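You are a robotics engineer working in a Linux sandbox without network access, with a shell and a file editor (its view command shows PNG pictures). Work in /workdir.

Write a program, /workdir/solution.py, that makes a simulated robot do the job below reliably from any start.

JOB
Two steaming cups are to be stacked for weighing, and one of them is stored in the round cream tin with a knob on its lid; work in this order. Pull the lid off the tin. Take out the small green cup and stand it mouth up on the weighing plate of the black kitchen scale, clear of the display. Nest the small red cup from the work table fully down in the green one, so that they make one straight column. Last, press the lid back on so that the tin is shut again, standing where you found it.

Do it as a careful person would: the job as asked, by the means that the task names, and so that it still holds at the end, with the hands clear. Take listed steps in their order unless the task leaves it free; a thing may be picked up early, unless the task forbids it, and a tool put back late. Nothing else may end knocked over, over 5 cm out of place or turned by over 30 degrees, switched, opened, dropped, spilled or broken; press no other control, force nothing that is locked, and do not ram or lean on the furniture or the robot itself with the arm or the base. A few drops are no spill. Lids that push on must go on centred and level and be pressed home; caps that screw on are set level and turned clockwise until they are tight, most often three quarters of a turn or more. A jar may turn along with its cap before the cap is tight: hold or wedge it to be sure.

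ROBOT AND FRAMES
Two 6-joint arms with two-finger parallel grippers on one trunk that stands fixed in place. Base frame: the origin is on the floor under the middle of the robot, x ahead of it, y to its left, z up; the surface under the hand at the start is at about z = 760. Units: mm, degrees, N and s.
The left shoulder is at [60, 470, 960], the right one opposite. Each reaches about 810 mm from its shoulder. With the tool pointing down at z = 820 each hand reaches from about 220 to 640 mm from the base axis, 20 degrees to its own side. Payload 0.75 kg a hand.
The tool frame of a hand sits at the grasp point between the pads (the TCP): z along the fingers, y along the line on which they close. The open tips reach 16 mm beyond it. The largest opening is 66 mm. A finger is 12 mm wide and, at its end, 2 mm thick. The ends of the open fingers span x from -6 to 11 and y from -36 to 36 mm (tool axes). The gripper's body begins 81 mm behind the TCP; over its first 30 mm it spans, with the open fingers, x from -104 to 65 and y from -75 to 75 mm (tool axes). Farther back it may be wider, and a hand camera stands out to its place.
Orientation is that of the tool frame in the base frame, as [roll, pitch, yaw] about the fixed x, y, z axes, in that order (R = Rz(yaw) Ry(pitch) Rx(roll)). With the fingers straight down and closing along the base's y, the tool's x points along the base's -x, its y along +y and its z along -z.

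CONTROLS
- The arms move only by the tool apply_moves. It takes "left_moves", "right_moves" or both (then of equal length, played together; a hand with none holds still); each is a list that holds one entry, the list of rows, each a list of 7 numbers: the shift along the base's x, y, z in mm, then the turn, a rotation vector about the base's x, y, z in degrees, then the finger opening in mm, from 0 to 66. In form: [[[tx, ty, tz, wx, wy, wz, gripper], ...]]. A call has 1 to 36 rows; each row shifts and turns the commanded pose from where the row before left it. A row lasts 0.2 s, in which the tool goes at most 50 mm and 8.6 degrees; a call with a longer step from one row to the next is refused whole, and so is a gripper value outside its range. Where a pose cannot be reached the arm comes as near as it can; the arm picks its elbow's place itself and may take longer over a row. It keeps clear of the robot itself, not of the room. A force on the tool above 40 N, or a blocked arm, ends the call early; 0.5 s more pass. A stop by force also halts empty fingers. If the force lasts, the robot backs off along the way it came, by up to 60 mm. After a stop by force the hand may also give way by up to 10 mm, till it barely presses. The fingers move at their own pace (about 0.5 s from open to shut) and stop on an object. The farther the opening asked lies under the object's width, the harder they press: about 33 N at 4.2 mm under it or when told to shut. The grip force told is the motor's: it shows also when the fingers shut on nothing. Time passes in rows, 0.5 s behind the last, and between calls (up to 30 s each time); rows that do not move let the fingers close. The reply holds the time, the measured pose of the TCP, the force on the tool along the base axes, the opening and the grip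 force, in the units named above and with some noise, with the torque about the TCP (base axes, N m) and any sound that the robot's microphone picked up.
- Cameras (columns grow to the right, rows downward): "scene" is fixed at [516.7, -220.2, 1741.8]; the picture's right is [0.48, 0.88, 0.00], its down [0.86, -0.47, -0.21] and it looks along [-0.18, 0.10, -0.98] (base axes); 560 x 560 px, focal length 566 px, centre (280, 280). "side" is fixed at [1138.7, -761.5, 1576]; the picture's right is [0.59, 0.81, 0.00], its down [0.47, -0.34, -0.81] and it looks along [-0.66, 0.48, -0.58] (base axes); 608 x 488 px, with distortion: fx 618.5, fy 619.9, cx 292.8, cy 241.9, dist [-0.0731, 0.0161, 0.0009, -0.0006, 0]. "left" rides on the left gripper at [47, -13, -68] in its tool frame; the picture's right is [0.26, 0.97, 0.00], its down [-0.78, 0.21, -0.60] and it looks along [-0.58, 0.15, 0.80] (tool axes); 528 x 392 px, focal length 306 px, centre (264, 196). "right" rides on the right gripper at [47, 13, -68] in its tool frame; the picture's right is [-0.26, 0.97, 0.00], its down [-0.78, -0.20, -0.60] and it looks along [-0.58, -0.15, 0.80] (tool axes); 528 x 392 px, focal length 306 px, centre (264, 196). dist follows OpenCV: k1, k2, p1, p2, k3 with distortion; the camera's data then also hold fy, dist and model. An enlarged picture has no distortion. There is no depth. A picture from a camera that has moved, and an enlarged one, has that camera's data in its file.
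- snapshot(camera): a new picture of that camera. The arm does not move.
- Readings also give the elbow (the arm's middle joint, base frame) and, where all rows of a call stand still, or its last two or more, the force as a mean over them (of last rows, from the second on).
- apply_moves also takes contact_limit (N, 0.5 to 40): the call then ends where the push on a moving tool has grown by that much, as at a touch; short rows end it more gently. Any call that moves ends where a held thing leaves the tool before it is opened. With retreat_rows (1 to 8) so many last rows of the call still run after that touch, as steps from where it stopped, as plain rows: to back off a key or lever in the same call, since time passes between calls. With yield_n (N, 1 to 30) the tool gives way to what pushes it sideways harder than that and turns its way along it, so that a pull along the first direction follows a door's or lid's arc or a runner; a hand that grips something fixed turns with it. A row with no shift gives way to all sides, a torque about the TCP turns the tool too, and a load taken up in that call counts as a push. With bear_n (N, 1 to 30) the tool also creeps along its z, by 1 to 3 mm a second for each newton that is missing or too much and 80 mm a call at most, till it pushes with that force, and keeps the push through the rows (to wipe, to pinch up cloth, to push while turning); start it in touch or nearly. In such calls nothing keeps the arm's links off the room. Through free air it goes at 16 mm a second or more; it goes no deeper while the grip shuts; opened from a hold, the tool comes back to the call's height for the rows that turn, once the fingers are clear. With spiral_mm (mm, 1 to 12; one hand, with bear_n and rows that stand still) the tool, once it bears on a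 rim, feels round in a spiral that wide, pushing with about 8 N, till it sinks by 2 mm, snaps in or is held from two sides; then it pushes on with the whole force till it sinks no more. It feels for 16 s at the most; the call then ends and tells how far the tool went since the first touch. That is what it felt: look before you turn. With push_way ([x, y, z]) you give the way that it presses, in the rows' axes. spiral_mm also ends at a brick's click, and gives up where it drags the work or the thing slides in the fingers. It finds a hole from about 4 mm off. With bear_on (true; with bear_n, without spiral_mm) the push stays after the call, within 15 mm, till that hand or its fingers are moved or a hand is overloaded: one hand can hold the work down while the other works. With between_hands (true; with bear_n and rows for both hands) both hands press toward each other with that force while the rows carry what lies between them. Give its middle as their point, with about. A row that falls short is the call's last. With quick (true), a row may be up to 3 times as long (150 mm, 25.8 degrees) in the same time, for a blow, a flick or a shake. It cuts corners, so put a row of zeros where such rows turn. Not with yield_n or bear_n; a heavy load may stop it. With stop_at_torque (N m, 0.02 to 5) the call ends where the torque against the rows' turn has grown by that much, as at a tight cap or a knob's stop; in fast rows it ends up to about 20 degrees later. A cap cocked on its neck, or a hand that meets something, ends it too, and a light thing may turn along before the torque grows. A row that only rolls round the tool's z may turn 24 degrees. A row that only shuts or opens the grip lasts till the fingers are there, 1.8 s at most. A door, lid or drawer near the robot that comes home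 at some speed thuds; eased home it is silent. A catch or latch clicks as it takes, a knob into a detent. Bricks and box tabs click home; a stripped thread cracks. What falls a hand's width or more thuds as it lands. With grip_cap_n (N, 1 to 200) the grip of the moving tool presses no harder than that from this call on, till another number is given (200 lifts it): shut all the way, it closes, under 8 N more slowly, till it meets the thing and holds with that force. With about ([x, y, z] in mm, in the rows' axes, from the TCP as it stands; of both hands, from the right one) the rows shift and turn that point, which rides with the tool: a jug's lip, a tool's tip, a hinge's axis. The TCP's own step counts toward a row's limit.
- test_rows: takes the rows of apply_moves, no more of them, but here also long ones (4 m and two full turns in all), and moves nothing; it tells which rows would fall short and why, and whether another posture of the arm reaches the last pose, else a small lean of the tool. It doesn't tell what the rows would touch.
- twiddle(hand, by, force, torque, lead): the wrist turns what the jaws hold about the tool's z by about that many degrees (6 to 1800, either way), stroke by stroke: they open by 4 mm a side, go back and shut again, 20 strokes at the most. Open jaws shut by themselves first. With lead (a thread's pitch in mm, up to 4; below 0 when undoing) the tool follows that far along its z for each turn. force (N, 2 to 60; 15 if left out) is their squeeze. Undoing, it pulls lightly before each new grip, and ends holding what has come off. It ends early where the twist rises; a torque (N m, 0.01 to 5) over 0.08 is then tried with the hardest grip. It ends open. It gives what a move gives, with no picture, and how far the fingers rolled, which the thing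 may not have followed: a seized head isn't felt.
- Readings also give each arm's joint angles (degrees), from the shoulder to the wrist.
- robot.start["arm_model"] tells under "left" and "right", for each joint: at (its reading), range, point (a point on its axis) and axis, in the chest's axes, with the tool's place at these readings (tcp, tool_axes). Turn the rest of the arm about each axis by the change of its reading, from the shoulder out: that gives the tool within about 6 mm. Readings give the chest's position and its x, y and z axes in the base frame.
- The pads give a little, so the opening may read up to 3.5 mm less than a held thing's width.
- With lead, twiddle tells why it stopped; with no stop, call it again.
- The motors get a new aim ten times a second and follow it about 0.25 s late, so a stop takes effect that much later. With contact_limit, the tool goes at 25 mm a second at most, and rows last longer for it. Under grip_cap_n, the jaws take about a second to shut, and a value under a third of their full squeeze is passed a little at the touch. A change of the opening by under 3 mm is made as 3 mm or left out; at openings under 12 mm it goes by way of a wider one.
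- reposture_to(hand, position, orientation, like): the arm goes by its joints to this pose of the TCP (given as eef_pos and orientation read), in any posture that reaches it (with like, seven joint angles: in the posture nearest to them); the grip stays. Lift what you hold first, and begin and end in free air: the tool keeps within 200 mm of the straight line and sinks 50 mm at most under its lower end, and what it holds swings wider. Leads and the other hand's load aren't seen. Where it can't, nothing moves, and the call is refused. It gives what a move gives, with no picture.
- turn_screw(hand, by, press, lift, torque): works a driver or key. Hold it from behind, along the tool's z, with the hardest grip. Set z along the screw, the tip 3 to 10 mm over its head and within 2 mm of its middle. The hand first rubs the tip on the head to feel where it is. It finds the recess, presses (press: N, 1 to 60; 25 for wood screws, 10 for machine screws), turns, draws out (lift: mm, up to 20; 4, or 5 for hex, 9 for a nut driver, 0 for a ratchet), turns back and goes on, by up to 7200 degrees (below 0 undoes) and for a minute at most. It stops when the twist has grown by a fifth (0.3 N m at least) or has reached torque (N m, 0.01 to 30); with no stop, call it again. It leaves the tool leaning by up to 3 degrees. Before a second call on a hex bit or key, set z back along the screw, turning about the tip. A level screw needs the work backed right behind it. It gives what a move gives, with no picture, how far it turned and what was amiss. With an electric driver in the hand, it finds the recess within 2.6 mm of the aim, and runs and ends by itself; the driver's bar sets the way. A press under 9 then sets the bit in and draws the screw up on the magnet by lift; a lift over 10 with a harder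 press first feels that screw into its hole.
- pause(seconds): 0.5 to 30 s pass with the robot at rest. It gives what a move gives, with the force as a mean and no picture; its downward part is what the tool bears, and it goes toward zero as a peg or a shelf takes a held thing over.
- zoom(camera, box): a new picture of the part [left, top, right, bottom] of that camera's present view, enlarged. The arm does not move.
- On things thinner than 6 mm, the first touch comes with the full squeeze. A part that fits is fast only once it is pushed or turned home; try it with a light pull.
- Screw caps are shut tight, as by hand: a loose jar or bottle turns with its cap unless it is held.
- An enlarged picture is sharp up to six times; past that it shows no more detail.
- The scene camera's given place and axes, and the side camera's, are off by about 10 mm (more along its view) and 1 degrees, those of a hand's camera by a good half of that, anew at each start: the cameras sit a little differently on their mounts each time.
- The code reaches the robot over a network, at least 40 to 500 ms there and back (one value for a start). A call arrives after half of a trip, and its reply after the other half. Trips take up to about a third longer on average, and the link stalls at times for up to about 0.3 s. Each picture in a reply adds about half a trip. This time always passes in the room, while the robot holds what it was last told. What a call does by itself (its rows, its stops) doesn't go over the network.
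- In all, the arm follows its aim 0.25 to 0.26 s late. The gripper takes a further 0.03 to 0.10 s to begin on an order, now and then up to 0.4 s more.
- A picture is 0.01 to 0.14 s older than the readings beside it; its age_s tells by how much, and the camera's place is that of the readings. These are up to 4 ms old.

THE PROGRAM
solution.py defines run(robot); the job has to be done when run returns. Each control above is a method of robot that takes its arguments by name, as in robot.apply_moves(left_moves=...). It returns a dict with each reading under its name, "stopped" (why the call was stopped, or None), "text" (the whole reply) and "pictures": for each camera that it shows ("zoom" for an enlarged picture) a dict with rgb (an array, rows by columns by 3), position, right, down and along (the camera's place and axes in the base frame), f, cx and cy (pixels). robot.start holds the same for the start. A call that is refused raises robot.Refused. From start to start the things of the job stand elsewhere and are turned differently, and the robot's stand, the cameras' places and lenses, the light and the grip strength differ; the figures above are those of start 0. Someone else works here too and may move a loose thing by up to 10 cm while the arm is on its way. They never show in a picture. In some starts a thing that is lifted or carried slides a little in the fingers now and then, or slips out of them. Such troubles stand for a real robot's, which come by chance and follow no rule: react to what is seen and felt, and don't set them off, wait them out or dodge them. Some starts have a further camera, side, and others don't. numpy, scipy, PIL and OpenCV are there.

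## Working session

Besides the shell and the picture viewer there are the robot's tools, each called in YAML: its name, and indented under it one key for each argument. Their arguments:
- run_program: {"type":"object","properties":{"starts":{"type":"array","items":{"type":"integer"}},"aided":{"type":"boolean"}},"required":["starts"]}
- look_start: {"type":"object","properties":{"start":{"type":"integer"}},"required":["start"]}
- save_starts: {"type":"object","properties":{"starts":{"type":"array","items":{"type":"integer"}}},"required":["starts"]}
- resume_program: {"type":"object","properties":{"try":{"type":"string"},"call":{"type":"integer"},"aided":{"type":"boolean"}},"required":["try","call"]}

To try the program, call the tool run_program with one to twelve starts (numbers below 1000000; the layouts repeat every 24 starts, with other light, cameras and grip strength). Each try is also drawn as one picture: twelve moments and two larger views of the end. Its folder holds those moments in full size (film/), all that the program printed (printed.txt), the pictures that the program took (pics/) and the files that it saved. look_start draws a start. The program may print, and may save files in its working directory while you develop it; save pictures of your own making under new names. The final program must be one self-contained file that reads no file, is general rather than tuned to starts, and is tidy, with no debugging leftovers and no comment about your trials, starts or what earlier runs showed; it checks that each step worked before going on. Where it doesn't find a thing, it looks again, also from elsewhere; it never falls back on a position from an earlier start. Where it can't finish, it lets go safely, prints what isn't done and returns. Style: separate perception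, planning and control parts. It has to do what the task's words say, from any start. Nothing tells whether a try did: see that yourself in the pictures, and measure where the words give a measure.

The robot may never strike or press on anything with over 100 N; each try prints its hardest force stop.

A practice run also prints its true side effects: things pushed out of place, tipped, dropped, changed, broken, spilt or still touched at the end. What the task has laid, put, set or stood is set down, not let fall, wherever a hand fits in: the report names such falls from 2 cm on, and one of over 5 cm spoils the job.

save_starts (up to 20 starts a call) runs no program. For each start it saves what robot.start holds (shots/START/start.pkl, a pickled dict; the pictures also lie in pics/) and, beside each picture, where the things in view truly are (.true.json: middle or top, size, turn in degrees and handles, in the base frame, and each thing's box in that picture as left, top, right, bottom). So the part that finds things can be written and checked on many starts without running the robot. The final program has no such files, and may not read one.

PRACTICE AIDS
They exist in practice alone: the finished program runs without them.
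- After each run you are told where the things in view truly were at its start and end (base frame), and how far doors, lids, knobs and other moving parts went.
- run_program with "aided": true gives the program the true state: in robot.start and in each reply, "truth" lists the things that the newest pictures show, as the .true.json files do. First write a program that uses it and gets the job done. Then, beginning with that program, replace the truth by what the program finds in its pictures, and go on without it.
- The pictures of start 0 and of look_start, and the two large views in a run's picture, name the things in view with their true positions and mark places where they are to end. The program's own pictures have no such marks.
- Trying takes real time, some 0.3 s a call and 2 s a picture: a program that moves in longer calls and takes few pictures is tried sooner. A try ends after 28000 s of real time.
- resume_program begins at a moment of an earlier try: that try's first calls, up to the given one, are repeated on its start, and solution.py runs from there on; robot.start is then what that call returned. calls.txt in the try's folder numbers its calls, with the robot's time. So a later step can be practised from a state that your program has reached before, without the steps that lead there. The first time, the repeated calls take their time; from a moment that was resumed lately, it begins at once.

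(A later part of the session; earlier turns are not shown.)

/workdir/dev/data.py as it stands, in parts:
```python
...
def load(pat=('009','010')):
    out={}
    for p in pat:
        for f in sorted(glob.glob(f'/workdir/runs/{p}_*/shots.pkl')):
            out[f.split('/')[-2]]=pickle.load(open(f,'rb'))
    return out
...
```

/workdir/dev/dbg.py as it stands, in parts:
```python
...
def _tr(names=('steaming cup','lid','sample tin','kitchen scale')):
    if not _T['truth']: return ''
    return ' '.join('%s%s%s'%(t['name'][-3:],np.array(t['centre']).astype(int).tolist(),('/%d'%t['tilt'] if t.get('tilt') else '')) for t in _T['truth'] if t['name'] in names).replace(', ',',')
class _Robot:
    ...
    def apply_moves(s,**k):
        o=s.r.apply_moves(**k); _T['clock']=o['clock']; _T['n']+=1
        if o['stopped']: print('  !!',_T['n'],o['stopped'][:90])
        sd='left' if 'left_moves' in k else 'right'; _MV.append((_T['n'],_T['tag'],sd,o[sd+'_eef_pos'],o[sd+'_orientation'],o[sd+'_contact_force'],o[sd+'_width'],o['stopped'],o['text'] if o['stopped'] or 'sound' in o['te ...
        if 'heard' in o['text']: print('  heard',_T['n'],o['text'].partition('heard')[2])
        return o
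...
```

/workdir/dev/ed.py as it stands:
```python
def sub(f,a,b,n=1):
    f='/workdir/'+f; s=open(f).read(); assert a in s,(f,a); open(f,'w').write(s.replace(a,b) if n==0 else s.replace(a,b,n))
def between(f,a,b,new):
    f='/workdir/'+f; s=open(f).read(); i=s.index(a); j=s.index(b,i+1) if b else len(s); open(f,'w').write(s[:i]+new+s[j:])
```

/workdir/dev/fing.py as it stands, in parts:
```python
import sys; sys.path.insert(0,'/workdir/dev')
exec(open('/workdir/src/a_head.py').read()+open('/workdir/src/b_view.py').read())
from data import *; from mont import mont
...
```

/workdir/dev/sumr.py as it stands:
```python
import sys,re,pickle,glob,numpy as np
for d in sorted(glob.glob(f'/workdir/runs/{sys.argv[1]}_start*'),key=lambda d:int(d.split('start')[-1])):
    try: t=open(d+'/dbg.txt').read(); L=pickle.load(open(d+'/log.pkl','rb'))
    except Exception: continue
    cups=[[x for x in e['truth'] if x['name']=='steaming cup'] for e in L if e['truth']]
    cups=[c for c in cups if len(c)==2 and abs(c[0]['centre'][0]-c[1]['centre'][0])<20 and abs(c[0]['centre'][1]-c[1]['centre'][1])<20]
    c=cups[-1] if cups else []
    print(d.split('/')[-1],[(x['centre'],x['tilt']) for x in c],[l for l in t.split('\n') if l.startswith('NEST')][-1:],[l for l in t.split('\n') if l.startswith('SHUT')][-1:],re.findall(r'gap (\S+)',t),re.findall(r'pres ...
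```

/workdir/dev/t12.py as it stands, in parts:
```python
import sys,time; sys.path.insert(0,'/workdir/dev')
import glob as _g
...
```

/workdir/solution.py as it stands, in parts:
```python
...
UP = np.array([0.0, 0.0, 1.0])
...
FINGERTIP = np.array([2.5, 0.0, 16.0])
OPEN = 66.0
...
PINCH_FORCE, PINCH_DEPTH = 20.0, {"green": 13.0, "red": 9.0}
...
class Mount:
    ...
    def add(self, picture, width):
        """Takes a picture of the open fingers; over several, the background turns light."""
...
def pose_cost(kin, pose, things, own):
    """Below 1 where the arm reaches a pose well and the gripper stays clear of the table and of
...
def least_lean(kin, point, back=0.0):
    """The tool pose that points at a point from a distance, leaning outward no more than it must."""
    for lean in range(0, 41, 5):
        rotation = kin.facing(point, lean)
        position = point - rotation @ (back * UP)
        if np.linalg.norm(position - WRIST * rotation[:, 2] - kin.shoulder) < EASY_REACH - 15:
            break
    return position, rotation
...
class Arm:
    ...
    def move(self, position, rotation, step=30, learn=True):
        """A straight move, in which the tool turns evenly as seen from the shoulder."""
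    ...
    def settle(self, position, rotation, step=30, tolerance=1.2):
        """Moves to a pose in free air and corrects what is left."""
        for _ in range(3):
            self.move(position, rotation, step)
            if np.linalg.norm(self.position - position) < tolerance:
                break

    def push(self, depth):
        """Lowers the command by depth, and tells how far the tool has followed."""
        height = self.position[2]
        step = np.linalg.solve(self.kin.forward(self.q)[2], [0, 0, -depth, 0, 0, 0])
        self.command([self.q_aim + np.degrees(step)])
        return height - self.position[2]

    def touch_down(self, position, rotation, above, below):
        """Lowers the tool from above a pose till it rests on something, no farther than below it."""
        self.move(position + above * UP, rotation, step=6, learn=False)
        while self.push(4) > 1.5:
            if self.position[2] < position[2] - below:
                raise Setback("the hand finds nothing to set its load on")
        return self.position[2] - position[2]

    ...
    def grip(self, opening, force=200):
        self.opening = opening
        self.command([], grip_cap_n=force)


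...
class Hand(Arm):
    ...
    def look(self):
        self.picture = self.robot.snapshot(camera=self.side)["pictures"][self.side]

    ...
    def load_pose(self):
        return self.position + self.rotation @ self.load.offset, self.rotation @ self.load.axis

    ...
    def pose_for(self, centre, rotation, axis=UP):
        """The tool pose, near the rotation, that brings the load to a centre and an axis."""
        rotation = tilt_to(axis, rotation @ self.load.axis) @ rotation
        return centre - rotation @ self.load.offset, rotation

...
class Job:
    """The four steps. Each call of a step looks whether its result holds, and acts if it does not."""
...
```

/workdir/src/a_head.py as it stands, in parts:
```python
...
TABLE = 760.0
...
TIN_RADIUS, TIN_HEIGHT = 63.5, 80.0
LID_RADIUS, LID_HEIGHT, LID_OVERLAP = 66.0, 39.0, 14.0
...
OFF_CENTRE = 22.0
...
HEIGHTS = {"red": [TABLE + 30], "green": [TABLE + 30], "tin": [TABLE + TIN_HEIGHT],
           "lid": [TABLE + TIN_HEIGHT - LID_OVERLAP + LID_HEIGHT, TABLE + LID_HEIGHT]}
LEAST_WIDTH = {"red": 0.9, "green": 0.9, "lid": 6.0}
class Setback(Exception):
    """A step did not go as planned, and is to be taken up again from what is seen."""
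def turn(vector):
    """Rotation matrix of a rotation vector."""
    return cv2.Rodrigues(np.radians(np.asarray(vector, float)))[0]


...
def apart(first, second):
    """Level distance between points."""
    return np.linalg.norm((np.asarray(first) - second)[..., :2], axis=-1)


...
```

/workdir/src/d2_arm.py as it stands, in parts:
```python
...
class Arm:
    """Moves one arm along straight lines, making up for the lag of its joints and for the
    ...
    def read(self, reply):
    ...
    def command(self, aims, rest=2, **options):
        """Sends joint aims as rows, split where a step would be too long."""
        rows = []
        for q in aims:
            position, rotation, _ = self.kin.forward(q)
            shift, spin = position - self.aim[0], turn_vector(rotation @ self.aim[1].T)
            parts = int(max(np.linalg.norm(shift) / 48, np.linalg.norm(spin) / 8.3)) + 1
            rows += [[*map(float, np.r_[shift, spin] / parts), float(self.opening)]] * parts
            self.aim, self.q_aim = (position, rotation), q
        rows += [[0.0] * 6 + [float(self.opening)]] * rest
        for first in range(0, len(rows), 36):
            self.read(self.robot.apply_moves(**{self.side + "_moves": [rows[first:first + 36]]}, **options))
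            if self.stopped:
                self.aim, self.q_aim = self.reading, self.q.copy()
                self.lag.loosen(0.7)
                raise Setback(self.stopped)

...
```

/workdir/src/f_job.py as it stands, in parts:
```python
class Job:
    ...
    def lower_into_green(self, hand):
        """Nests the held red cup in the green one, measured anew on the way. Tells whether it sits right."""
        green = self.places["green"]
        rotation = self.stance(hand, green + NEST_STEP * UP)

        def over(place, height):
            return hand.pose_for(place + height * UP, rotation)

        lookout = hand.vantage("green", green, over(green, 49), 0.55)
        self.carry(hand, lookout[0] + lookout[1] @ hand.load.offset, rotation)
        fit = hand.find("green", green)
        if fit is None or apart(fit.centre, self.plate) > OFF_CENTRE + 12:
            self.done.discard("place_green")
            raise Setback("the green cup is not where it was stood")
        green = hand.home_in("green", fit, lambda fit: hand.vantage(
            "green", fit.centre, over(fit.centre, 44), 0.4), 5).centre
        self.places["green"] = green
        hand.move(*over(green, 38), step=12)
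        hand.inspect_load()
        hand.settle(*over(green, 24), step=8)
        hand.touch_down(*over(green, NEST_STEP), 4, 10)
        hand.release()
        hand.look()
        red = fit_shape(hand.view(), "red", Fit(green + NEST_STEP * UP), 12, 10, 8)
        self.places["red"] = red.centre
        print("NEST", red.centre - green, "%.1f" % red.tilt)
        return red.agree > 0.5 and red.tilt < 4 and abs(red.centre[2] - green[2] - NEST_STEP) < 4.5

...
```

run_program:
  starts: [11,6,12,14,15,17]
  aided: true

```text
start 11: the program ran to its end; ended at 220 s after 168 calls; force stops 0; side effects: none; picture: runs/024_start11/film.png
truly, at the start (base frame, mm): sample tin middle [411.0, -160.0, 800.0], turned -90.0 degrees; kitchen scale pan top [429.0, 40.0, 778.0], turned -90.0 degrees; steaming cup middle [354.0, 194.0, 775.0], turned 66.0 degrees; lid middle [411.0, -160.0, 848.0], turned -90.0 degrees; kitchen scale tare button middle [325.0, -15.0, 779.0], slid to -0.0 (shut 0.0, open 2.0); kitchen scale middle [411.0, 40.0, 769.0], turned -90.0 degrees
truly, at the end (base frame, mm): sample tin middle [412.0, -159.0, 800.0], turned -90.0 degrees; steaming cup middle [434.0, 35.0, 793.0], turned -18.0 degrees; kitchen scale pan top [429.0, 40.0, 778.0], turned -90.0 degrees; steaming cup middle [433.0, 35.0, 804.0], turned 103.0 degrees; cup top [434.0, 35.0, 782.0], turned -18.0 degrees; raw noodle nest middle [367.0, 455.0, 769.0]; noodle press barrel middle [455.0, 555.0, 799.0], turned -127.0 degrees; mesh steaming mat middle [405.0, 556.0, 767.0], its own corners [[321.0, 707.0, 774.0], [269.0, 444.0, 774.0], [539.0, 462.0, 765.0], [543.0, 694.0, 773.0]], 100% lying open; bamboo tray middle [426.0, 549.0, 765.0], turned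 -57.0 degrees; noodle press plunger middle [489.0, 528.0, 800.0], turned -127.0 degrees; lid middle [412.0, -159.0, 848.0], turned -90.0 degrees
truly, parts that move: kitchen scale tare button slides from 0 (shut) to 2 (open) mm: -0 at the start, -0 to -0 on the way, -0 at the end; dial turns from 0 (shut) to 355 (open) degrees: 0 at the start, 0 to 0 on the way, 0 at the end
The job is done.

start 6: the program ran to its end; ended at 257 s after 178 calls; force stops 0; side effects: none; picture: runs/024_start6/film.png
truly, at the start (base frame, mm): sample tin middle [378.0, -110.0, 800.0], turned -90.0 degrees; kitchen scale pan top [396.0, 90.0, 778.0], turned -90.0 degrees; steaming cup middle [257.0, 229.0, 775.0], turned -152.0 degrees; lid middle [378.0, -110.0, 848.0], turned -90.0 degrees; kitchen scale middle [378.0, 90.0, 769.0], turned -90.0 degrees; kitchen scale tare button middle [292.0, 35.0, 779.0], slid to -0.0 (shut 0.0, open 2.0); raw noodle nest middle [317.0, 505.0, 769.0]; dial middle [768.0, -220.0, 808.0], turned to 0.0 degrees (shut 0.0, open 355.0); noodle press plunger middle [440.0, 578.0, 800.0], turned -127.0 degrees
truly, at the end (base frame, mm): sample tin middle [383.0, -104.0, 800.0], turned -90.0 degrees; steaming cup middle [396.0, 83.0, 793.0], turned -23.0 degrees; kitchen scale pan top [396.0, 90.0, 778.0], turned -90.0 degrees; steaming cup middle [396.0, 82.0, 805.0], turned -139.0 degrees; cup top [396.0, 83.0, 782.0], turned -23.0 degrees; raw noodle nest middle [317.0, 505.0, 769.0]; noodle press barrel middle [405.0, 605.0, 799.0], turned -127.0 degrees; raw noodle nest middle [257.0, 563.0, 769.0]; noodle press plunger middle [440.0, 578.0, 800.0], turned -127.0 degrees; mesh steaming mat middle [355.0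, 606.0, 767.0], its own corners [[271.0, 757.0, 774.0], [219.0, 494.0, 774.0], [490.0, 512.0, 765.0], [494.0, 744.0, 773.0]], 100% lying open; bamboo tray middle [376.0, 599.0, 765.0], turned -57.0 degrees
truly, parts that move: kitchen scale tare button slides from 0 (shut) to 2 (open) mm: -0 at the start, -0 to -0 on the way, -0 at the end; dial turns from 0 (shut) to 355 (open) degrees: 0 at the start, 0 to 0 on the way, 0 at the end
The job is done.

start 12: the program ran to its end; ended at 252 s after 167 calls; force stops 0; side effects: none; picture: runs/024_start12/film.png
truly, at the start (base frame, mm): sample tin middle [450.0, -279.0, 800.0], turned -90.0 degrees; kitchen scale pan top [468.0, -79.0, 778.0], turned -90.0 degrees; steaming cup middle [346.0, 103.0, 775.0], turned 21.0 degrees; kitchen scale tare button middle [364.0, -134.0, 779.0], slid to -0.0 (shut 0.0, open 2.0); kitchen scale middle [450.0, -79.0, 769.0], turned -90.0 degrees; lid middle [450.0, -279.0, 848.0], turned -90.0 degrees
truly, at the end (base frame, mm): sample tin middle [452.0, -279.0, 800.0], turned -91.0 degrees; steaming cup middle [474.0, -76.0, 793.0], turned -64.0 degrees; kitchen scale pan top [468.0, -79.0, 778.0], turned -90.0 degrees; steaming cup middle [474.0, -76.0, 803.0], turned -28.0 degrees; cup top [474.0, -76.0, 782.0], turned -64.0 degrees; die cap middle [370.0, 532.0, 797.0], turned -127.0 degrees; noodle press barrel middle [405.0, 505.0, 799.0], turned -127.0 degrees; raw noodle nest middle [257.0, 463.0, 769.0]; raw noodle nest middle [351.0, 527.0, 768.0]; mesh steaming mat middle [355.0, 506.0, 767.0], its own corners [[271.0, 657.0, 774.0], [219.0, 394.0, 774.0], [490.0, 412.0, 765.0], [494.0, 644.0, 773.0]], 100% lying open; raw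 noodle nest middle [273.0, 564.0, 769.0]; raw noodle nest middle [317.0, 405.0, 769.0]; noodle press plunger middle [440.0, 478.0, 800.0], turned -127.0 degrees; bamboo tray middle [376.0, 499.0, 765.0], turned -57.0 degrees; raw noodle nest middle [340.0, 622.0, 770.0]; lid middle [452.0, -279.0, 848.0], turned -89.0 degrees
truly, parts that move: kitchen scale tare button slides from 0 (shut) to 2 (open) mm: -0 at the start, -0 to -0 on the way, -0 at the end
The job is done.

start 14: the program ran to its end; ended at 240 s after 165 calls; force stops 0; side effects: none; picture: runs/024_start14/film.png
truly, at the start (base frame, mm): sample tin middle [450.0, -243.0, 800.0], turned -90.0 degrees; kitchen scale pan top [468.0, -43.0, 778.0], turned -90.0 degrees; steaming cup middle [369.0, 139.0, 775.0], turned -22.0 degrees; kitchen scale tare button middle [364.0, -98.0, 779.0], slid to -0.0 (shut 0.0, open 2.0); kitchen scale middle [450.0, -43.0, 769.0], turned -90.0 degrees; lid middle [450.0, -243.0, 848.0], turned -90.0 degrees
truly, at the end (base frame, mm): sample tin middle [452.0, -242.0, 800.0], turned -90.0 degrees; steaming cup middle [470.0, -44.0, 793.0], turned -105.0 degrees; kitchen scale pan top [468.0, -43.0, 778.0], turned -90.0 degrees; steaming cup middle [470.0, -44.0, 804.0], turned -64.0 degrees; cup top [470.0, -44.0, 782.0], turned -105.0 degrees; die cap middle [370.0, 582.0, 797.0], turned -127.0 degrees; noodle press barrel middle [405.0, 555.0, 799.0], turned -127.0 degrees; raw noodle nest middle [317.0, 455.0, 769.0]; raw noodle nest middle [257.0, 513.0, 769.0]; noodle press plunger middle [439.0, 528.0, 800.0], turned -127.0 degrees; raw noodle nest middle [351.0, 577.0, 768.0]; mesh steaming mat middle [355.0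, 556.0, 767.0], its own corners [[271.0, 707.0, 774.0], [219.0, 444.0, 774.0], [489.0, 462.0, 765.0], [493.0, 694.0, 773.0]], 100% lying open; bamboo tray middle [376.0, 549.0, 765.0], turned -57.0 degrees; raw noodle nest middle [273.0, 614.0, 769.0]; lid middle [452.0, -242.0, 848.0], turned -90.0 degrees; raw noodle nest middle [340.0, 672.0, 770.0]
truly, parts that move: kitchen scale tare button slides from 0 (shut) to 2 (open) mm: -0 at the start, -0 to -0 on the way, -0 at the end
The job is done.

start 15: the program ran to its end; ended at 248 s after 159 calls; force stops 0; side effects: none; picture: runs/024_start15/film.png
truly, at the start (base frame, mm): sample tin middle [450.0, -335.0, 800.0], turned -90.0 degrees; kitchen scale pan top [468.0, -135.0, 778.0], turned -90.0 degrees; steaming cup middle [345.0, 142.0, 775.0], turned 39.0 degrees; lid middle [450.0, -335.0, 848.0], turned -90.0 degrees; kitchen scale middle [450.0, -135.0, 769.0], turned -90.0 degrees; kitchen scale tare button middle [364.0, -190.0, 779.0], slid to -0.0 (shut 0.0, open 2.0)
truly, at the end (base frame, mm): sample tin middle [452.0, -334.0, 800.0], turned -90.0 degrees; steaming cup middle [474.0, -124.0, 793.0], turned -57.0 degrees; kitchen scale pan top [468.0, -135.0, 778.0], turned -90.0 degrees; steaming cup middle [474.0, -124.0, 804.0], turned -53.0 degrees; cup top [474.0, -124.0, 782.0], turned -57.0 degrees; lid middle [452.0, -334.0, 848.0], turned -91.0 degrees; noodle press barrel middle [405.0, 555.0, 799.0], turned -127.0 degrees; raw noodle nest middle [317.0, 455.0, 769.0]; raw noodle nest middle [257.0, 513.0, 769.0]; noodle press plunger middle [440.0, 528.0, 800.0], turned -127.0 degrees; mesh steaming mat middle [355.0, 556.0, 767.0], its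 own corners [[271.0, 707.0, 774.0], [219.0, 444.0, 774.0], [490.0, 462.0, 765.0], [494.0, 694.0, 773.0]], 100% lying open; raw noodle nest middle [351.0, 577.0, 768.0]; bamboo tray middle [376.0, 549.0, 765.0], turned -57.0 degrees; kitchen scale tare button middle [364.0, -190.0, 779.0], slid to -0.0 (shut 0.0, open 2.0)
truly, parts that move: kitchen scale tare button slides from 0 (shut) to 2 (open) mm: -0 at the start, -0 to -0 on the way, -0 at the end; dial turns from 0 (shut) to 355 (open) degrees: 0 at the start, 0 to 0 on the way, 0 at the end
The job is done.

start 17: the program ran to its end; ended at 216 s after 167 calls; force stops 0; side effects: none; picture: runs/024_start17/film.png
truly, at the start (base frame, mm): sample tin middle [450.0, -274.0, 800.0], turned -90.0 degrees; kitchen scale pan top [468.0, -74.0, 778.0], turned -90.0 degrees; steaming cup middle [430.0, 112.0, 775.0], turned 28.0 degrees; kitchen scale middle [450.0, -74.0, 769.0], turned -90.0 degrees; kitchen scale tare button middle [364.0, -129.0, 779.0], slid to -0.0 (shut 0.0, open 2.0); lid middle [450.0, -274.0, 848.0], turned -90.0 degrees
truly, at the end (base frame, mm): sample tin middle [452.0, -274.0, 800.0], turned -90.0 degrees; steaming cup middle [469.0, -64.0, 793.0], turned -66.0 degrees; kitchen scale pan top [468.0, -74.0, 778.0], turned -90.0 degrees; steaming cup middle [469.0, -64.0, 804.0], turned -28.0 degrees; cup top [469.0, -64.0, 782.0], turned -66.0 degrees; noodle press barrel middle [405.0, 555.0, 799.0], turned -127.0 degrees; raw noodle nest middle [317.0, 455.0, 769.0]; raw noodle nest middle [257.0, 513.0, 769.0]; noodle press plunger middle [440.0, 528.0, 800.0], turned -127.0 degrees; mesh steaming mat middle [355.0, 556.0, 767.0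], its own corners [[271.0, 707.0, 774.0], [219.0, 444.0, 774.0], [490.0, 462.0, 765.0], [494.0, 694.0, 773.0]], 100% lying open; bamboo tray middle [376.0, 549.0, 765.0], turned -57.0 degrees; lid middle [452.0, -274.0, 848.0], turned -90.0 degrees
truly, parts that move: kitchen scale tare button slides from 0 (shut) to 2 (open) mm: -0 at the start, -0 to -0 on the way, -0 at the end; dial turns from 0 (shut) to 355 (open) degrees: 0 at the start, 0 to 0 on the way, 0 at the end
The job is done.
```

run_program:
  starts: [18,19,21,23,40,44]
  aided: true

```text
start 18: the program ran to its end; ended at 231 s after 186 calls; force stops 0; side effects: none; picture: runs/025_start18/film.png
truly, at the start (base frame, mm): sample tin middle [500.0, -324.0, 800.0], turned -90.0 degrees; kitchen scale pan top [518.0, -124.0, 778.0], turned -90.0 degrees; steaming cup middle [459.0, 85.0, 775.0], turned 161.0 degrees; lid middle [500.0, -324.0, 848.0], turned -90.0 degrees; kitchen scale tare button middle [414.0, -179.0, 779.0], slid to -0.0 (shut 0.0, open 2.0); kitchen scale middle [500.0, -124.0, 769.0], turned -90.0 degrees
truly, at the end (base frame, mm): sample tin middle [505.0, -329.0, 800.0], turned -90.0 degrees; steaming cup middle [525.0, -119.0, 793.0], turned -70.0 degrees; kitchen scale pan top [518.0, -124.0, 778.0], turned -90.0 degrees; steaming cup middle [525.0, -119.0, 804.0], turned 100.0 degrees; cup top [525.0, -119.0, 782.0], turned -70.0 degrees; raw noodle nest middle [307.0, 513.0, 769.0]; raw noodle nest middle [367.0, 455.0, 769.0]; die cap middle [420.0, 582.0, 797.0], turned -127.0 degrees; noodle press barrel middle [455.0, 555.0, 799.0], turned -127.0 degrees; raw noodle nest middle [323.0, 614.0, 769.0]; lid middle [504.0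, -328.0, 847.0], turned -91.0 degrees; raw noodle nest middle [401.0, 577.0, 768.0]; mesh steaming mat middle [405.0, 556.0, 767.0], its own corners [[321.0, 707.0, 774.0], [269.0, 444.0, 774.0], [540.0, 462.0, 765.0], [544.0, 694.0, 773.0]], 100% lying open; bamboo tray middle [426.0, 549.0, 765.0], turned -57.0 degrees; noodle press plunger middle [490.0, 528.0, 800.0], turned -127.0 degrees; raw noodle nest middle [390.0, 672.0, 770.0]
truly, parts that move: kitchen scale tare button slides from 0 (shut) to 2 (open) mm: -0 at the start, -0 to -0 on the way, -0 at the end; dial turns from 0 (shut) to 355 (open) degrees: 0 at the start, 0 to 0 on the way, 0 at the end
The job is done.

start 19: the program ran to its end; ended at 284 s after 165 calls; force stops 0; side effects: none; picture: runs/025_start19/film.png
truly, at the start (base frame, mm): sample tin middle [448.0, -210.0, 800.0], turned -90.0 degrees; kitchen scale pan top [466.0, -10.0, 778.0], turned -90.0 degrees; steaming cup middle [420.0, 171.0, 775.0], turned 96.0 degrees; lid middle [448.0, -210.0, 848.0], turned -90.0 degrees; kitchen scale tare button middle [362.0, -65.0, 779.0], slid to -0.0 (shut 0.0, open 2.0); kitchen scale middle [448.0, -10.0, 769.0], turned -90.0 degrees
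truly, at the end (base frame, mm): sample tin middle [449.0, -209.0, 800.0], turned -90.0 degrees; steaming cup middle [470.0, -5.0, 793.0], turned -88.0 degrees; kitchen scale pan top [466.0, -10.0, 778.0], turned -90.0 degrees; steaming cup middle [470.0, -6.0, 805.0], turned 166.0 degrees; cup top [470.0, -5.0, 782.0], turned -88.0 degrees; raw noodle nest middle [367.0, 405.0, 769.0]; noodle press barrel middle [455.0, 505.0, 799.0], turned -127.0 degrees; mesh steaming mat middle [405.0, 506.0, 767.0], its own corners [[321.0, 657.0, 774.0], [269.0, 394.0, 774.0], [540.0, 412.0, 765.0], [544.0, 644.0, 773.0]], 100% lying open; bamboo tray middle [426.0, 499.0, 765.0], turned -57.0 degrees; noodle press plunger middle [490.0, 478.0, 800.0], turned -127.0 degrees; lid middle [449.0, -209.0, 848.0], turned -91.0 degrees
truly, parts that move: kitchen scale tare button slides from 0 (shut) to 2 (open) mm: -0 at the start, -0 to -0 on the way, -0 at the end; dial turns from 0 (shut) to 355 (open) degrees: 0 at the start, 0 to 0 on the way, 0 at the end
The job is done.

start 21: the program ran to its end; ended at 219 s after 166 calls; force stops 0; side effects: none; picture: runs/025_start21/film.png
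truly, at the start (base frame, mm): sample tin middle [449.0, -210.0, 800.0], turned -90.0 degrees; kitchen scale pan top [467.0, -10.0, 778.0], turned -90.0 degrees; steaming cup middle [401.0, 135.0, 775.0], turned 96.0 degrees; lid middle [449.0, -210.0, 848.0], turned -90.0 degrees; kitchen scale tare button middle [363.0, -65.0, 779.0], slid to -0.0 (shut 0.0, open 2.0); kitchen scale middle [449.0, -10.0, 769.0], turned -90.0 degrees; raw noodle nest middle [467.0, 405.0, 769.0]
truly, at the end (base frame, mm): sample tin middle [450.0, -209.0, 800.0], turned -90.0 degrees; steaming cup middle [471.0, -9.0, 793.0], turned -124.0 degrees; kitchen scale pan top [467.0, -10.0, 778.0], turned -90.0 degrees; steaming cup middle [471.0, -9.0, 804.0], turned -171.0 degrees; cup top [471.0, -9.0, 782.0], turned -124.0 degrees; raw noodle nest middle [407.0, 463.0, 769.0]; raw noodle nest middle [423.0, 564.0, 769.0]; die cap middle [520.0, 532.0, 797.0], turned -127.0 degrees; raw noodle nest middle [467.0, 405.0, 769.0]; raw noodle nest middle [501.0, 527.0, 768.0]; mesh steaming mat middle [505.0, 506.0, 767.0], its own corners [[421.0, 657.0, 774.0], [369.0, 394.0, 774.0], [639.0, 412.0, 765.0], [643.0, 644.0, 773.0]], 100% lying open; lid middle [450.0, -209.0, 848.0], turned -90.0 degrees; raw noodle nest middle [490.0, 622.0, 770.0]; bamboo tray middle [526.0, 499.0, 765.0], turned -57.0 degrees; noodle press barrel middle [555.0, 505.0, 799.0], turned -127.0 degrees; noodle press plunger middle [589.0, 478.0, 800.0], turned -127.0 degrees
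truly, parts that move: kitchen scale tare button slides from 0 (shut) to 2 (open) mm: -0 at the start, -0 to -0 on the way, -0 at the end; dial turns from 0 (shut) to 355 (open) degrees: 0 at the start, 0 to 0 on the way, 0 at the end
The job is done.

start 23: the program ran to its end; ended at 263 s after 165 calls; force stops 0; side effects: none; picture: runs/025_start23/film.png
truly, at the start (base frame, mm): sample tin middle [341.0, -110.0, 800.0], turned -90.0 degrees; kitchen scale pan top [359.0, 90.0, 778.0], turned -90.0 degrees; steaming cup middle [434.0, 279.0, 775.0], turned -142.0 degrees; lid middle [341.0, -110.0, 848.0], turned -90.0 degrees; kitchen scale middle [341.0, 90.0, 769.0], turned -90.0 degrees; kitchen scale tare button middle [255.0, 35.0, 779.0], slid to -0.0 (shut 0.0, open 2.0); raw noodle nest middle [317.0, 505.0, 769.0]
truly, at the end (base frame, mm): sample tin middle [342.0, -108.0, 800.0], turned -90.0 degrees; steaming cup middle [369.0, 84.0, 793.0], turned -136.0 degrees; kitchen scale pan top [359.0, 90.0, 778.0], turned -90.0 degrees; steaming cup middle [369.0, 84.0, 805.0], turned -165.0 degrees; cup top [369.0, 84.0, 782.0], turned -136.0 degrees; raw noodle nest middle [317.0, 505.0, 769.0]; mesh steaming mat middle [355.0, 606.0, 767.0], its own corners [[271.0, 757.0, 774.0], [219.0, 494.0, 774.0], [490.0, 512.0, 765.0], [494.0, 744.0, 773.0]], 100% lying open; bamboo tray middle [376.0, 599.0, 765.0], turned -57.0 degrees; lid middle [342.0, -108.0, 848.0], turned -90.0 degrees
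truly, parts that move: kitchen scale tare button slides from 0 (shut) to 2 (open) mm: -0 at the start, -0 to -0 on the way, -0 at the end; dial turns from 0 (shut) to 355 (open) degrees: 0 at the start, 0 to 0 on the way, 0 at the end
The job is done.

start 40: the program ran to its end; ended at 279 s after 216 calls; force stops 0; side effects: none; picture: runs/025_start40/film.png
truly, at the start (base frame, mm): sample tin middle [450.0, -72.0, 800.0], turned -90.0 degrees; kitchen scale pan top [468.0, 128.0, 778.0], turned -90.0 degrees; steaming cup middle [472.0, 273.0, 775.0], turned 161.0 degrees; lid middle [450.0, -72.0, 848.0], turned -90.0 degrees; kitchen scale tare button middle [364.0, 73.0, 779.0], slid to -0.0 (shut 0.0, open 2.0); kitchen scale middle [450.0, 128.0, 769.0], turned -90.0 degrees
truly, at the end (base frame, mm): sample tin middle [452.0, -68.0, 800.0], turned -90.0 degrees; steaming cup middle [478.0, 126.0, 793.0], turned -109.0 degrees; kitchen scale pan top [468.0, 128.0, 778.0], turned -90.0 degrees; steaming cup middle [478.0, 126.0, 804.0], turned 171.0 degrees; cup top [478.0, 126.0, 782.0], turned -109.0 degrees; raw noodle nest middle [317.0, 505.0, 769.0]; raw noodle nest middle [257.0, 563.0, 769.0]; noodle press barrel middle [405.0, 605.0, 799.0], turned -127.0 degrees; die cap middle [370.0, 632.0, 797.0], turned -127.0 degrees; noodle press plunger middle [440.0, 578.0, 800.0], turned -127.0 degrees; mesh steaming mat middle [355.0, 606.0, 767.0], its own corners [[271.0, 757.0, 774.0], [219.0, 494.0, 774.0], [490.0, 512.0, 765.0], [494.0, 744.0, 773.0]], 100% lying open; bamboo tray middle [376.0, 599.0, 765.0], turned -57.0 degrees; raw noodle nest middle [351.0, 627.0, 768.0]; raw noodle nest middle [273.0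, 664.0, 769.0]; raw noodle nest middle [340.0, 722.0, 770.0]; raw noodle nest middle [433.0, 721.0, 770.0]
truly, parts that move: kitchen scale tare button slides from 0 (shut) to 2 (open) mm: -0 at the start, -0 to -0 on the way, -0 at the end; dial turns from 0 (shut) to 355 (open) degrees: 0 at the start, 0 to 0 on the way, 0 at the end
The job is done.

start 44: the program ran to its end; ended at 257 s after 198 calls; force stops 0; side effects: none; picture: runs/025_start44/film.png
truly, at the start (base frame, mm): sample tin middle [450.0, -282.0, 800.0], turned -90.0 degrees; kitchen scale pan top [468.0, -82.0, 778.0], turned -90.0 degrees; steaming cup middle [527.0, 79.0, 775.0], turned 35.0 degrees; kitchen scale tare button middle [364.0, -137.0, 779.0], slid to -0.0 (shut 0.0, open 2.0); lid middle [450.0, -282.0, 848.0], turned -90.0 degrees; kitchen scale middle [450.0, -82.0, 769.0], turned -90.0 degrees
truly, at the end (base frame, mm): sample tin middle [452.0, -282.0, 800.0], turned -90.0 degrees; steaming cup middle [468.0, -82.0, 793.0], turned -82.0 degrees; kitchen scale pan top [468.0, -82.0, 778.0], turned -90.0 degrees; steaming cup middle [468.0, -82.0, 805.0], turned -8.0 degrees; cup top [468.0, -82.0, 782.0], turned -82.0 degrees; die cap middle [370.0, 532.0, 797.0], turned -127.0 degrees; noodle press barrel middle [405.0, 505.0, 799.0], turned -127.0 degrees; raw noodle nest middle [257.0, 463.0, 769.0]; raw noodle nest middle [351.0, 527.0, 768.0]; mesh steaming mat middle [355.0, 506.0, 767.0], its own corners [[271.0, 657.0, 774.0], [219.0, 394.0, 774.0], [490.0, 412.0, 765.0], [494.0, 644.0, 773.0]], 100% lying open; raw noodle nest middle [317.0, 405.0, 769.0]; raw noodle nest middle [273.0, 564.0, 769.0]; noodle press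 plunger middle [440.0, 478.0, 800.0], turned -127.0 degrees; bamboo tray middle [376.0, 499.0, 765.0], turned -57.0 degrees; lid middle [452.0, -282.0, 848.0], turned -90.0 degrees; raw noodle nest middle [340.0, 622.0, 770.0]
truly, parts that move: kitchen scale tare button slides from 0 (shut) to 2 (open) mm: -0 at the start, -0 to -0 on the way, -0 at the end
The job is done.
```

```bash
cd /workdir && python dev/sumr.py 024; python dev/sumr.py 025
```

```text
024_start6 [([396.0, 83.0, 793.0], 0), ([396.0, 82.0, 805.0], 1)] ['NEST [-0.6 -1.  11.9] 1.0'] ['SHUT [6.8 6.1 0. ] 0.0'] ['-0.6', '2.1', '-0.5', '2.2'] ['21.5']
024_start11 [([434.0, 35.0, 793.0], 0), ([433.0, 35.0, 804.0], 1)] ['NEST [ 2.  -2.2 11. ] 1.8'] ['SHUT [2.4 1.  1. ] 0.0'] ['-0.1', '-0.1', '-2.9', '0.3'] ['21.6']
024_start12 [([474.0, -76.0, 793.0], 0), ([474.0, -76.0, 803.0], 0)] ['NEST [ 0.4  0.9 13.7] 0.5'] ['SHUT [ 3.8 -1.4  0.7] 0.0'] ['-0.8', '-2.2', '0.9', '0.4'] ['23.6']
024_start14 [([470.0, -44.0, 793.0], 0), ([470.0, -44.0, 804.0], 2)] ['NEST [-2.9 -1.4 10.4] 2.1'] ['SHUT [3.4 0.1 0.7] 0.0'] ['-0.6', '-2.1', '-2.2', '0.2'] ['21.8']
024_start15 [([474.0, -124.0, 793.0], 0), ([474.0, -124.0, 804.0], 2)] ['NEST [1.8 6.4 9.3] 0.9'] ['SHUT [2.8 1.9 0.1] 0.0'] ['0.6', '13.7', '-4.1', '-0.3'] ['23.4']
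024_start17 [([469.0, -64.0, 793.0], 0), ([469.0, -64.0, 804.0], 1)] ['NEST [ 1.3  2.7 11.6] 1.4'] ['SHUT [ 3.3  0.5 -0.4] 0.0'] ['0.6', '-0.3', '-1.7', '0.6'] ['20.6']
025_start18 [([525.0, -119.0, 793.0], 0), ([525.0, -119.0, 804.0], 0)] ['NEST [ 0.2  2.1 11.1] 0.2'] ['SHUT [ 4.8 -4.8 -0.4] 0.0'] ['-0.5', '-1.6', '-1.4', '-0.3'] ['21.8']
025_start19 [([470.0, -5.0, 793.0], 0), ([470.0, -6.0, 805.0], 1)] ['NEST [-0.9 -0.8 12.9] 1.5'] ['SHUT [ 1.2  1.9 -0.3] 0.0'] ['-0.4', '2.8', '-0.9', '0.3'] ['21.4']
025_start21 [([471.0, -9.0, 793.0], 0), ([471.0, -9.0, 804.0], 1)] ['NEST [ 0.1 -1.4 11.1] 0.3'] ['SHUT [1.5 1.3 0.9] 0.0'] ['-0.3', '2.5', '-3.4', '0.4'] ['21.2']
025_start23 [([369.0, 84.0, 793.0], 0), ([369.0, 84.0, 805.0], 1)] ['NEST [ 1.4  0.4 12. ] 1.0'] ['SHUT [2.8 1.9 0.6] 0.0'] ['-1.2', '-3.5', '-3.0', '0.4'] ['22.3']
025_start40 [([478.0, 126.0, 793.0], 0), ([478.0, 126.0, 804.0], 0)] ['NEST [ 2.3 -0.5 10.4] 0.6'] ['SHUT [ 1.8  4.3 -1. ] 0.0'] ['0.2', '13.5', '-0.2', '-4.1', '3.0'] ['20.9']
025_start44 [([468.0, -82.0, 793.0], 0), ([468.0, -82.0, 805.0], 1)] ['NEST [ 0.3  0.2 13.1] 0.5'] ['SHUT [ 3.  -0.7  0.6] 0.0'] ['-0.6', '0.6', '-1.2', '1.1', '-0.4'] ['20.8']
```

```bash
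cd /workdir && cat > dev/x2.py <<'EOF'

# experiment: does pressing seat the red cup any deeper?
_lig=Job.lower_into_green
def _cups(): return [(t['centre'],t.get('tilt'),t.get('turn')) for t in _T['truth'] if t['name']=='steaming cup']
def _press(self,hand):
    r=_lig(self,hand)
    print('Trying before',_cups())
    red=self.places['red']
    rot=least_lean(hand.kin,red)[1]
    hand.grip(0,PINCH_FORCE)
    hand.settle(red+10*UP-rot@FINGERTIP,rot,step=10)
    hand.touch_down(red-25*UP-rot@FINGERTIP,rot,5,10)
    for f in (6,20):
        while hand.force[2]<f: hand.push(2.5)
        hand.look(); print('Trying F',hand.force[2],hand.position[2].round(1),_cups())
    hand.move(red+30*UP-rot@FINGERTIP,rot,step=8)
    hand.grip(OPEN); hand.look(); print('Trying after',_cups())
    self.done.add('shut_tin')
    return True
Job.lower_into_green=_press
EOF
cat src/*.py dev/dbg.py dev/x2.py > solution.py; python -c "
import pickle
L=pickle.load(open('runs/025_start44/log.pkl','rb'))
for t in L[-8]['truth']: print(t)
"
```

```text
{'name': 'sample tin', 'centre': [450.0, -282.0, 800.0], 'size': [126.0, 126.0, 80.0], 'yaw': -90.0, 'tilt': 0, 'foot_top_z': [760.0, 840.0]}
{'name': 'steaming cup', 'centre': [468.0, -82.0, 793.0], 'size': [61.0, 61.0, 29.0], 'yaw': -82.0, 'tilt': 0, 'foot_top_z': [778.0, 807.0]}
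{'name': 'kitchen scale pan', 'top': [468.0, -82.0, 778.0], 'size': [146.0, 140.0], 'yaw': -90.0}
{'name': 'steaming cup', 'centre': [468.0, -82.0, 805.0], 'size': [61.0, 61.0, 29.0], 'yaw': -8.0, 'tilt': 1, 'foot_top_z': [789.0, 820.0]}
{'name': 'cup', 'top': [468.0, -82.0, 782.0], 'size': [27.0, 27.0], 'yaw': -82.0}
{'name': 'kitchen scale tare button', 'centre': [364.0, -137.0, 779.0], 'handles': [[364.0, -137.0, 781.0]], 'moves': 'slides', 'axis': [0.0, 0.0, -1.0], 'now': -0.0, 'shut_open': [0.0, 2.0]}
{'name': 'lid', 'centre': [440.0, -500.0, 782.0], 'size': [132.0, 132.0, 44.0], 'yaw': -120.0, 'tilt': 0, 'foot_top_z': [760.0, 804.0], 'handles': [[440.0, -500.0, 799.0]]}
{'name': 'kitchen scale', 'centre': [450.0, -82.0, 769.0], 'size': [170.0, 220.0, 18.0], 'yaw': -90.0, 'tilt': 0, 'foot_top_z': [760.0, 778.0]}
{'name': 'die cap', 'centre': [370.0, 532.0, 797.0], 'size': [44.0, 44.0, 12.0], 'yaw': -127.0, 'tilt': 92, 'foot_top_z': [771.0, 823.0]}
{'name': 'noodle press barrel', 'centre': [405.0, 505.0, 799.0], 'size': [260.0, 70.0, 94.0], 'yaw': -127.0, 'tilt': 92, 'foot_top_z': [741.0, 856.0], 'handles': [[492.0, 556.0, 816.0], [378.0, 407.0, 785.0]]}
{'name': 'raw noodle nest', 'centre': [257.0, 463.0, 769.0], 'corners': [[292.0, 481.0, 769.0], [234.0, 497.0, 770.0], [220.0, 445.0, 773.0], [275.0, 428.0, 768.0]], 'top_z': 776.0}
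{'name': 'raw noodle nest', 'centre': [351.0, 527.0, 768.0], 'corners': [[385.0, 544.0, 767.0], [334.0, 556.0, 767.0], [322.0, 506.0, 767.0], [372.0, 495.0, 767.0]], 'top_z': 771.0}
{'name': 'mesh steaming mat', 'centre': [355.0, 506.0, 767.0], 'corners': [[543.0, 522.0, 771.0], [371.0, 691.0, 774.0], [190.0, 504.0, 774.0], [353.0, 337.0, 769.0]], 'top_z': 775.0, 'own_corners': [[271.0, 657.0, 774.0], [219.0, 394.0, 774.0], [490.0, 412.0, 765.0], [494.0, 644.0, 773.0]], 'lies_open': 1.0}
{'name': 'raw noodle nest', 'centre': [317.0, 405.0, 769.0], 'corners': [[345.0, 381.0, 769.0], [340.0, 434.0, 768.0], [285.0, 424.0, 767.0], [298.0, 374.0, 769.0]], 'top_z': 772.0}
{'name': 'raw noodle nest', 'centre': [273.0, 564.0, 769.0], 'corners': [[313.0, 570.0, 767.0], [260.0, 602.0, 772.0], [234.0, 550.0, 771.0], [286.0, 525.0, 769.0]], 'top_z': 775.0}
{'name': 'noodle press plunger', 'centre': [440.0, 478.0, 800.0], 'size': [260.0, 70.0, 114.0], 'yaw': -127.0, 'tilt': 90, 'foot_top_z': [744.0, 855.0], 'handles': [[534.0, 524.0, 815.0], [421.0, 374.0, 785.0]]}
```

run_program:
  starts: [6,19,14]
  aided: true

```text
start 6: the program ran to its end; ended at 214 s after 145 calls; force stops 0; side effects: none; picture: runs/026_start6/film.png
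truly, at the start (base frame, mm): sample tin middle [378.0, -110.0, 800.0], turned -90.0 degrees; kitchen scale pan top [396.0, 90.0, 778.0], turned -90.0 degrees; steaming cup middle [257.0, 229.0, 775.0], turned -152.0 degrees; lid middle [378.0, -110.0, 848.0], turned -90.0 degrees; kitchen scale middle [378.0, 90.0, 769.0], turned -90.0 degrees; kitchen scale tare button middle [292.0, 35.0, 779.0], slid to -0.0 (shut 0.0, open 2.0); raw noodle nest middle [317.0, 505.0, 769.0]; dial middle [768.0, -220.0, 808.0], turned to 0.0 degrees (shut 0.0, open 355.0); noodle press plunger middle [440.0, 578.0, 800.0], turned -127.0 degrees
truly, at the end (base frame, mm): sample tin middle [378.0, -110.0, 800.0], turned -90.0 degrees; steaming cup middle [396.0, 79.0, 793.0], turned -33.0 degrees; kitchen scale pan top [396.0, 90.0, 778.0], turned -90.0 degrees; steaming cup middle [397.0, 79.0, 805.0], turned -139.0 degrees; cup top [396.0, 79.0, 782.0], turned -33.0 degrees; raw noodle nest middle [317.0, 505.0, 769.0]; noodle press barrel middle [405.0, 605.0, 799.0], turned -127.0 degrees; raw noodle nest middle [257.0, 563.0, 769.0]; noodle press plunger middle [440.0, 578.0, 800.0], turned -127.0 degrees; mesh steaming mat middle [355.0, 606.0, 767.0], its own corners [[271.0, 757.0, 774.0], [219.0, 494.0, 774.0], [490.0, 512.0, 765.0], [494.0, 744.0, 773.0]], 100% lying open; bamboo tray middle [376.0, 599.0, 765.0], turned -57.0 degrees; lid middle [415.0, -319.0, 782.0], turned -116.0 degrees
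truly, parts that move: kitchen scale tare button slides from 0 (shut) to 2 (open) mm: -0 at the start, -0 to -0 on the way, -0 at the end; dial turns from 0 (shut) to 355 (open) degrees: 0 at the start, 0 to 0 on the way, 0 at the end
Trying before [([395.0, 81.0, 793.0], 0, None), ([395.0, 81.0, 805.0], 1, None)] | Trying F 9.67 809.6 [([396.0, 80.0, 792.0], 0, None), ([396.0, 80.0, 804.0], 0, None)] | Trying F 20.17 809.6 [([398.0, 77.0, 792.0], 0, None), ([398.0, 77.0, 804.0], 1, None)] | Trying after [([396.0, 79.0, 793.0], 0, None), ([397.0, 79.0, 805.0], 0, None)] | The job is done.

start 19: the program ran to its end; ended at 256 s after 148 calls; force stops 0; side effects: none; picture: runs/026_start19/film.png
truly, at the start (base frame, mm): sample tin middle [448.0, -210.0, 800.0], turned -90.0 degrees; kitchen scale pan top [466.0, -10.0, 778.0], turned -90.0 degrees; steaming cup middle [420.0, 171.0, 775.0], turned 96.0 degrees; lid middle [448.0, -210.0, 848.0], turned -90.0 degrees; kitchen scale tare button middle [362.0, -65.0, 779.0], slid to -0.0 (shut 0.0, open 2.0); kitchen scale middle [448.0, -10.0, 769.0], turned -90.0 degrees
truly, at the end (base frame, mm): sample tin middle [448.0, -210.0, 800.0], turned -90.0 degrees; steaming cup middle [474.0, -10.0, 793.0], turned -92.0 degrees; kitchen scale pan top [466.0, -10.0, 778.0], turned -90.0 degrees; steaming cup middle [474.0, -10.0, 804.0], turned 169.0 degrees; cup top [474.0, -10.0, 782.0], turned -92.0 degrees; raw noodle nest middle [367.0, 405.0, 769.0]; noodle press barrel middle [455.0, 505.0, 799.0], turned -127.0 degrees; mesh steaming mat middle [405.0, 506.0, 767.0], its own corners [[321.0, 657.0, 774.0], [269.0, 394.0, 774.0], [540.0, 412.0, 765.0], [544.0, 644.0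, 773.0]], 100% lying open; bamboo tray middle [426.0, 499.0, 765.0], turned -57.0 degrees; noodle press plunger middle [490.0, 478.0, 800.0], turned -127.0 degrees; lid middle [477.0, -438.0, 782.0], turned -119.0 degrees
truly, parts that move: kitchen scale tare button slides from 0 (shut) to 2 (open) mm: -0 at the start, -0 to -0 on the way, -0 at the end; dial turns from 0 (shut) to 355 (open) degrees: 0 at the start, 0 to 0 on the way, 0 at the end
Trying before [([470.0, -4.0, 793.0], 0, None), ([470.0, -4.0, 804.0], 0, None)] | Trying F 7.1 810.9 [([470.0, -4.0, 792.0], 0, None), ([470.0, -4.0, 803.0], 1, None)] | Trying F 20.05 810.4 [([476.0, -12.0, 792.0], 2, None), ([476.0, -12.0, 803.0], 2, None)] | Trying after [([474.0, -10.0, 793.0], 0, None), ([474.0, -10.0, 804.0], 0, None)] | The job is done.

start 14: the program ran to its end; ended at 214 s after 146 calls; force stops 0; side effects: none; picture: runs/026_start14/film.png
truly, at the start (base frame, mm): sample tin middle [450.0, -243.0, 800.0], turned -90.0 degrees; kitchen scale pan top [468.0, -43.0, 778.0], turned -90.0 degrees; steaming cup middle [369.0, 139.0, 775.0], turned -22.0 degrees; kitchen scale tare button middle [364.0, -98.0, 779.0], slid to -0.0 (shut 0.0, open 2.0); kitchen scale middle [450.0, -43.0, 769.0], turned -90.0 degrees; lid middle [450.0, -243.0, 848.0], turned -90.0 degrees
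truly, at the end (base frame, mm): sample tin middle [450.0, -243.0, 800.0], turned -90.0 degrees; steaming cup middle [479.0, -34.0, 793.0], turned -105.0 degrees; kitchen scale pan top [468.0, -43.0, 778.0], turned -90.0 degrees; steaming cup middle [479.0, -34.0, 804.0], turned -69.0 degrees; cup top [479.0, -34.0, 782.0], turned -105.0 degrees; die cap middle [370.0, 582.0, 797.0], turned -127.0 degrees; noodle press barrel middle [405.0, 555.0, 799.0], turned -127.0 degrees; raw noodle nest middle [317.0, 455.0, 769.0]; raw noodle nest middle [257.0, 513.0, 769.0]; noodle press plunger middle [439.0, 528.0, 800.0], turned -127.0 degrees; raw noodle nest middle [351.0, 577.0, 768.0]; mesh steaming mat middle [355.0, 556.0, 767.0], its own corners [[271.0, 707.0, 774.0], [219.0, 444.0, 774.0], [489.0, 462.0, 765.0], [493.0, 694.0, 773.0]], 100% lying open; bamboo tray middle [376.0, 549.0, 765.0], turned -57.0 degrees; lid middle [444.0, -451.0, 782.0], turned -118.0 degrees; raw noodle nest middle [273.0, 614.0, 769.0]; raw noodle nest middle [340.0, 672.0, 770.0]
truly, parts that move: kitchen scale tare button slides from 0 (shut) to 2 (open) mm: -0 at the start, -0 to -0 on the way, -0 at the end
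Trying before [([473.0, -40.0, 793.0], 0, None), ([473.0, -40.0, 803.0], 0, None)] | Trying F 8.95 810.2 [([474.0, -39.0, 792.0], 1, None), ([474.0, -39.0, 803.0], 1, None)] | Trying F 21.91 809.8 [([481.0, -32.0, 792.0], 0, None), ([481.0, -32.0, 803.0], 1, None)] | Trying after [([479.0, -34.0, 793.0], 0, None), ([479.0, -34.0, 804.0], 0, None)] | The job is done.
```

```bash
cd /workdir && grep -h Trying runs/026_start*/dbg.txt
```

```text
Trying before [([473.0, -40.0, 793.0], 0, None), ([473.0, -40.0, 803.0], 0, None)]
Trying F 8.95 810.2 [([474.0, -39.0, 792.0], 1, None), ([474.0, -39.0, 803.0], 1, None)]
Trying F 21.91 809.8 [([481.0, -32.0, 792.0], 0, None), ([481.0, -32.0, 803.0], 1, None)]
Trying after [([479.0, -34.0, 793.0], 0, None), ([479.0, -34.0, 804.0], 0, None)]
Trying before [([470.0, -4.0, 793.0], 0, None), ([470.0, -4.0, 804.0], 0, None)]
Trying F 7.1 810.9 [([470.0, -4.0, 792.0], 0, None), ([470.0, -4.0, 803.0], 1, None)]
Trying F 20.05 810.4 [([476.0, -12.0, 792.0], 2, None), ([476.0, -12.0, 803.0], 2, None)]
Trying after [([474.0, -10.0, 793.0], 0, None), ([474.0, -10.0, 804.0], 0, None)]
Trying before [([395.0, 81.0, 793.0], 0, None), ([395.0, 81.0, 805.0], 1, None)]
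Trying F 9.67 809.6 [([396.0, 80.0, 792.0], 0, None), ([396.0, 80.0, 804.0], 0, None)]
Trying F 20.17 809.6 [([398.0, 77.0, 792.0], 0, None), ([398.0, 77.0, 804.0], 1, None)]
Trying after [([396.0, 79.0, 793.0], 0, None), ([397.0, 79.0, 805.0], 0, None)]
```

```bash
cd /workdir && cat > /tmp/e1.py <<'EOF'
import sys; sys.path.insert(0,'/workdir/dev')
from ed import *
sub('src/a_head.py','''"lid": [TABLE + TIN_HEIGHT - LID_OVERLAP + LID_HEIGHT, TABLE + LID_HEIGHT]}''','''"lid": [TABLE + 105, TABLE + 39, TABLE + 72]}''')
sub('src/d2_arm.py','''            self.read(self.robot.apply_moves(**{self.side + "_moves": [rows[first:first + 36]]}, **options))
''','''            try:
                self.read(self.robot.apply_moves(**{self.side + "_moves": [rows[first:first + 36]]}, **options))
            except self.robot.Refused as refusal:
                self.stopped = f"a move was refused: {refusal}"
''')
sub('src/f_job.py','''        if fit is None or apart(fit.centre, self.plate) > OFF_CENTRE + 12:''','''        if fit is None or fit.tilt > 10 or apart(fit.centre, self.plate) > OFF_CENTRE + 12:''')
EOF
python /tmp/e1.py && cat > dev/x3.py <<'EOF'

# dev only: lets a held thing go once, to practise the recovery
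_S={'left':1,'rows':0}
_cmd=Arm.command
def _drop(h):
    keep=h.opening; h.opening=keep+(30 if h.load.name=='lid' else 16)
    _cmd(h,[],3); h.opening=keep; _cmd(h,[],4,grip_cap_n=20)
    h.look(); print('Trying DROP',h.load.name,h.load_pose()[0],_tr(('steaming cup','lid')))
    raise Setback('forced')
def _command(h,aims,rest=2,**k):
    if getattr(h,'load',None) and h.load.name==WHAT and _S['left'] and h.width>0.9 and (WHAT!='lid' or (_T['tag']=='seat_lid')==LATE):
        rng=np.random.default_rng(int(np.abs(h.robot.start['pictures']['scene']['position']).sum()*100)+SEED)
        at=rng.integers(*ROWS)
        if _S['rows']+len(aims)>at:
            _S['left']-=1
            n=max(at-_S['rows'],0)
            if n: _cmd(h,aims[:n],0)
            if TILT:
                c=h.load_pose()[0]+RAISE*UP
                h.move(h.position+RAISE*UP,h.rotation)
                opts=[h.pose_for(c,h.rotation,turn(UP*a)@turn([0,TILT,0])@UP) for a in rng.permutation(24)*15]
                h.move(*next((o for o in opts if pose_cost(h.kin,o,{},c)<0.95),opts[0]))
            _drop(h)
        _S['rows']+=len(aims)
    _cmd(h,aims,rest,**k)
Arm.command=_command
EOF
cat > dev/mk.sh <<'EOF'
# usage: mk.sh [WHAT ROW_LO ROW_HI TILT RAISE LATE SEED]
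cd /workdir
if [ -z "$1" ]; then cat src/*.py dev/dbg.py > solution.py; else
(cat src/*.py dev/dbg.py dev/x3.py; echo "WHAT,ROWS,TILT,RAISE,LATE,SEED='$1',($2,$3),${4:-0},${5:-0},${6:-0}==1,${7:-0}") > solution.py; fi
python -c "import solution"
EOF
sh dev/mk.sh red 5 9 50 25
```

```text
(no output)
```

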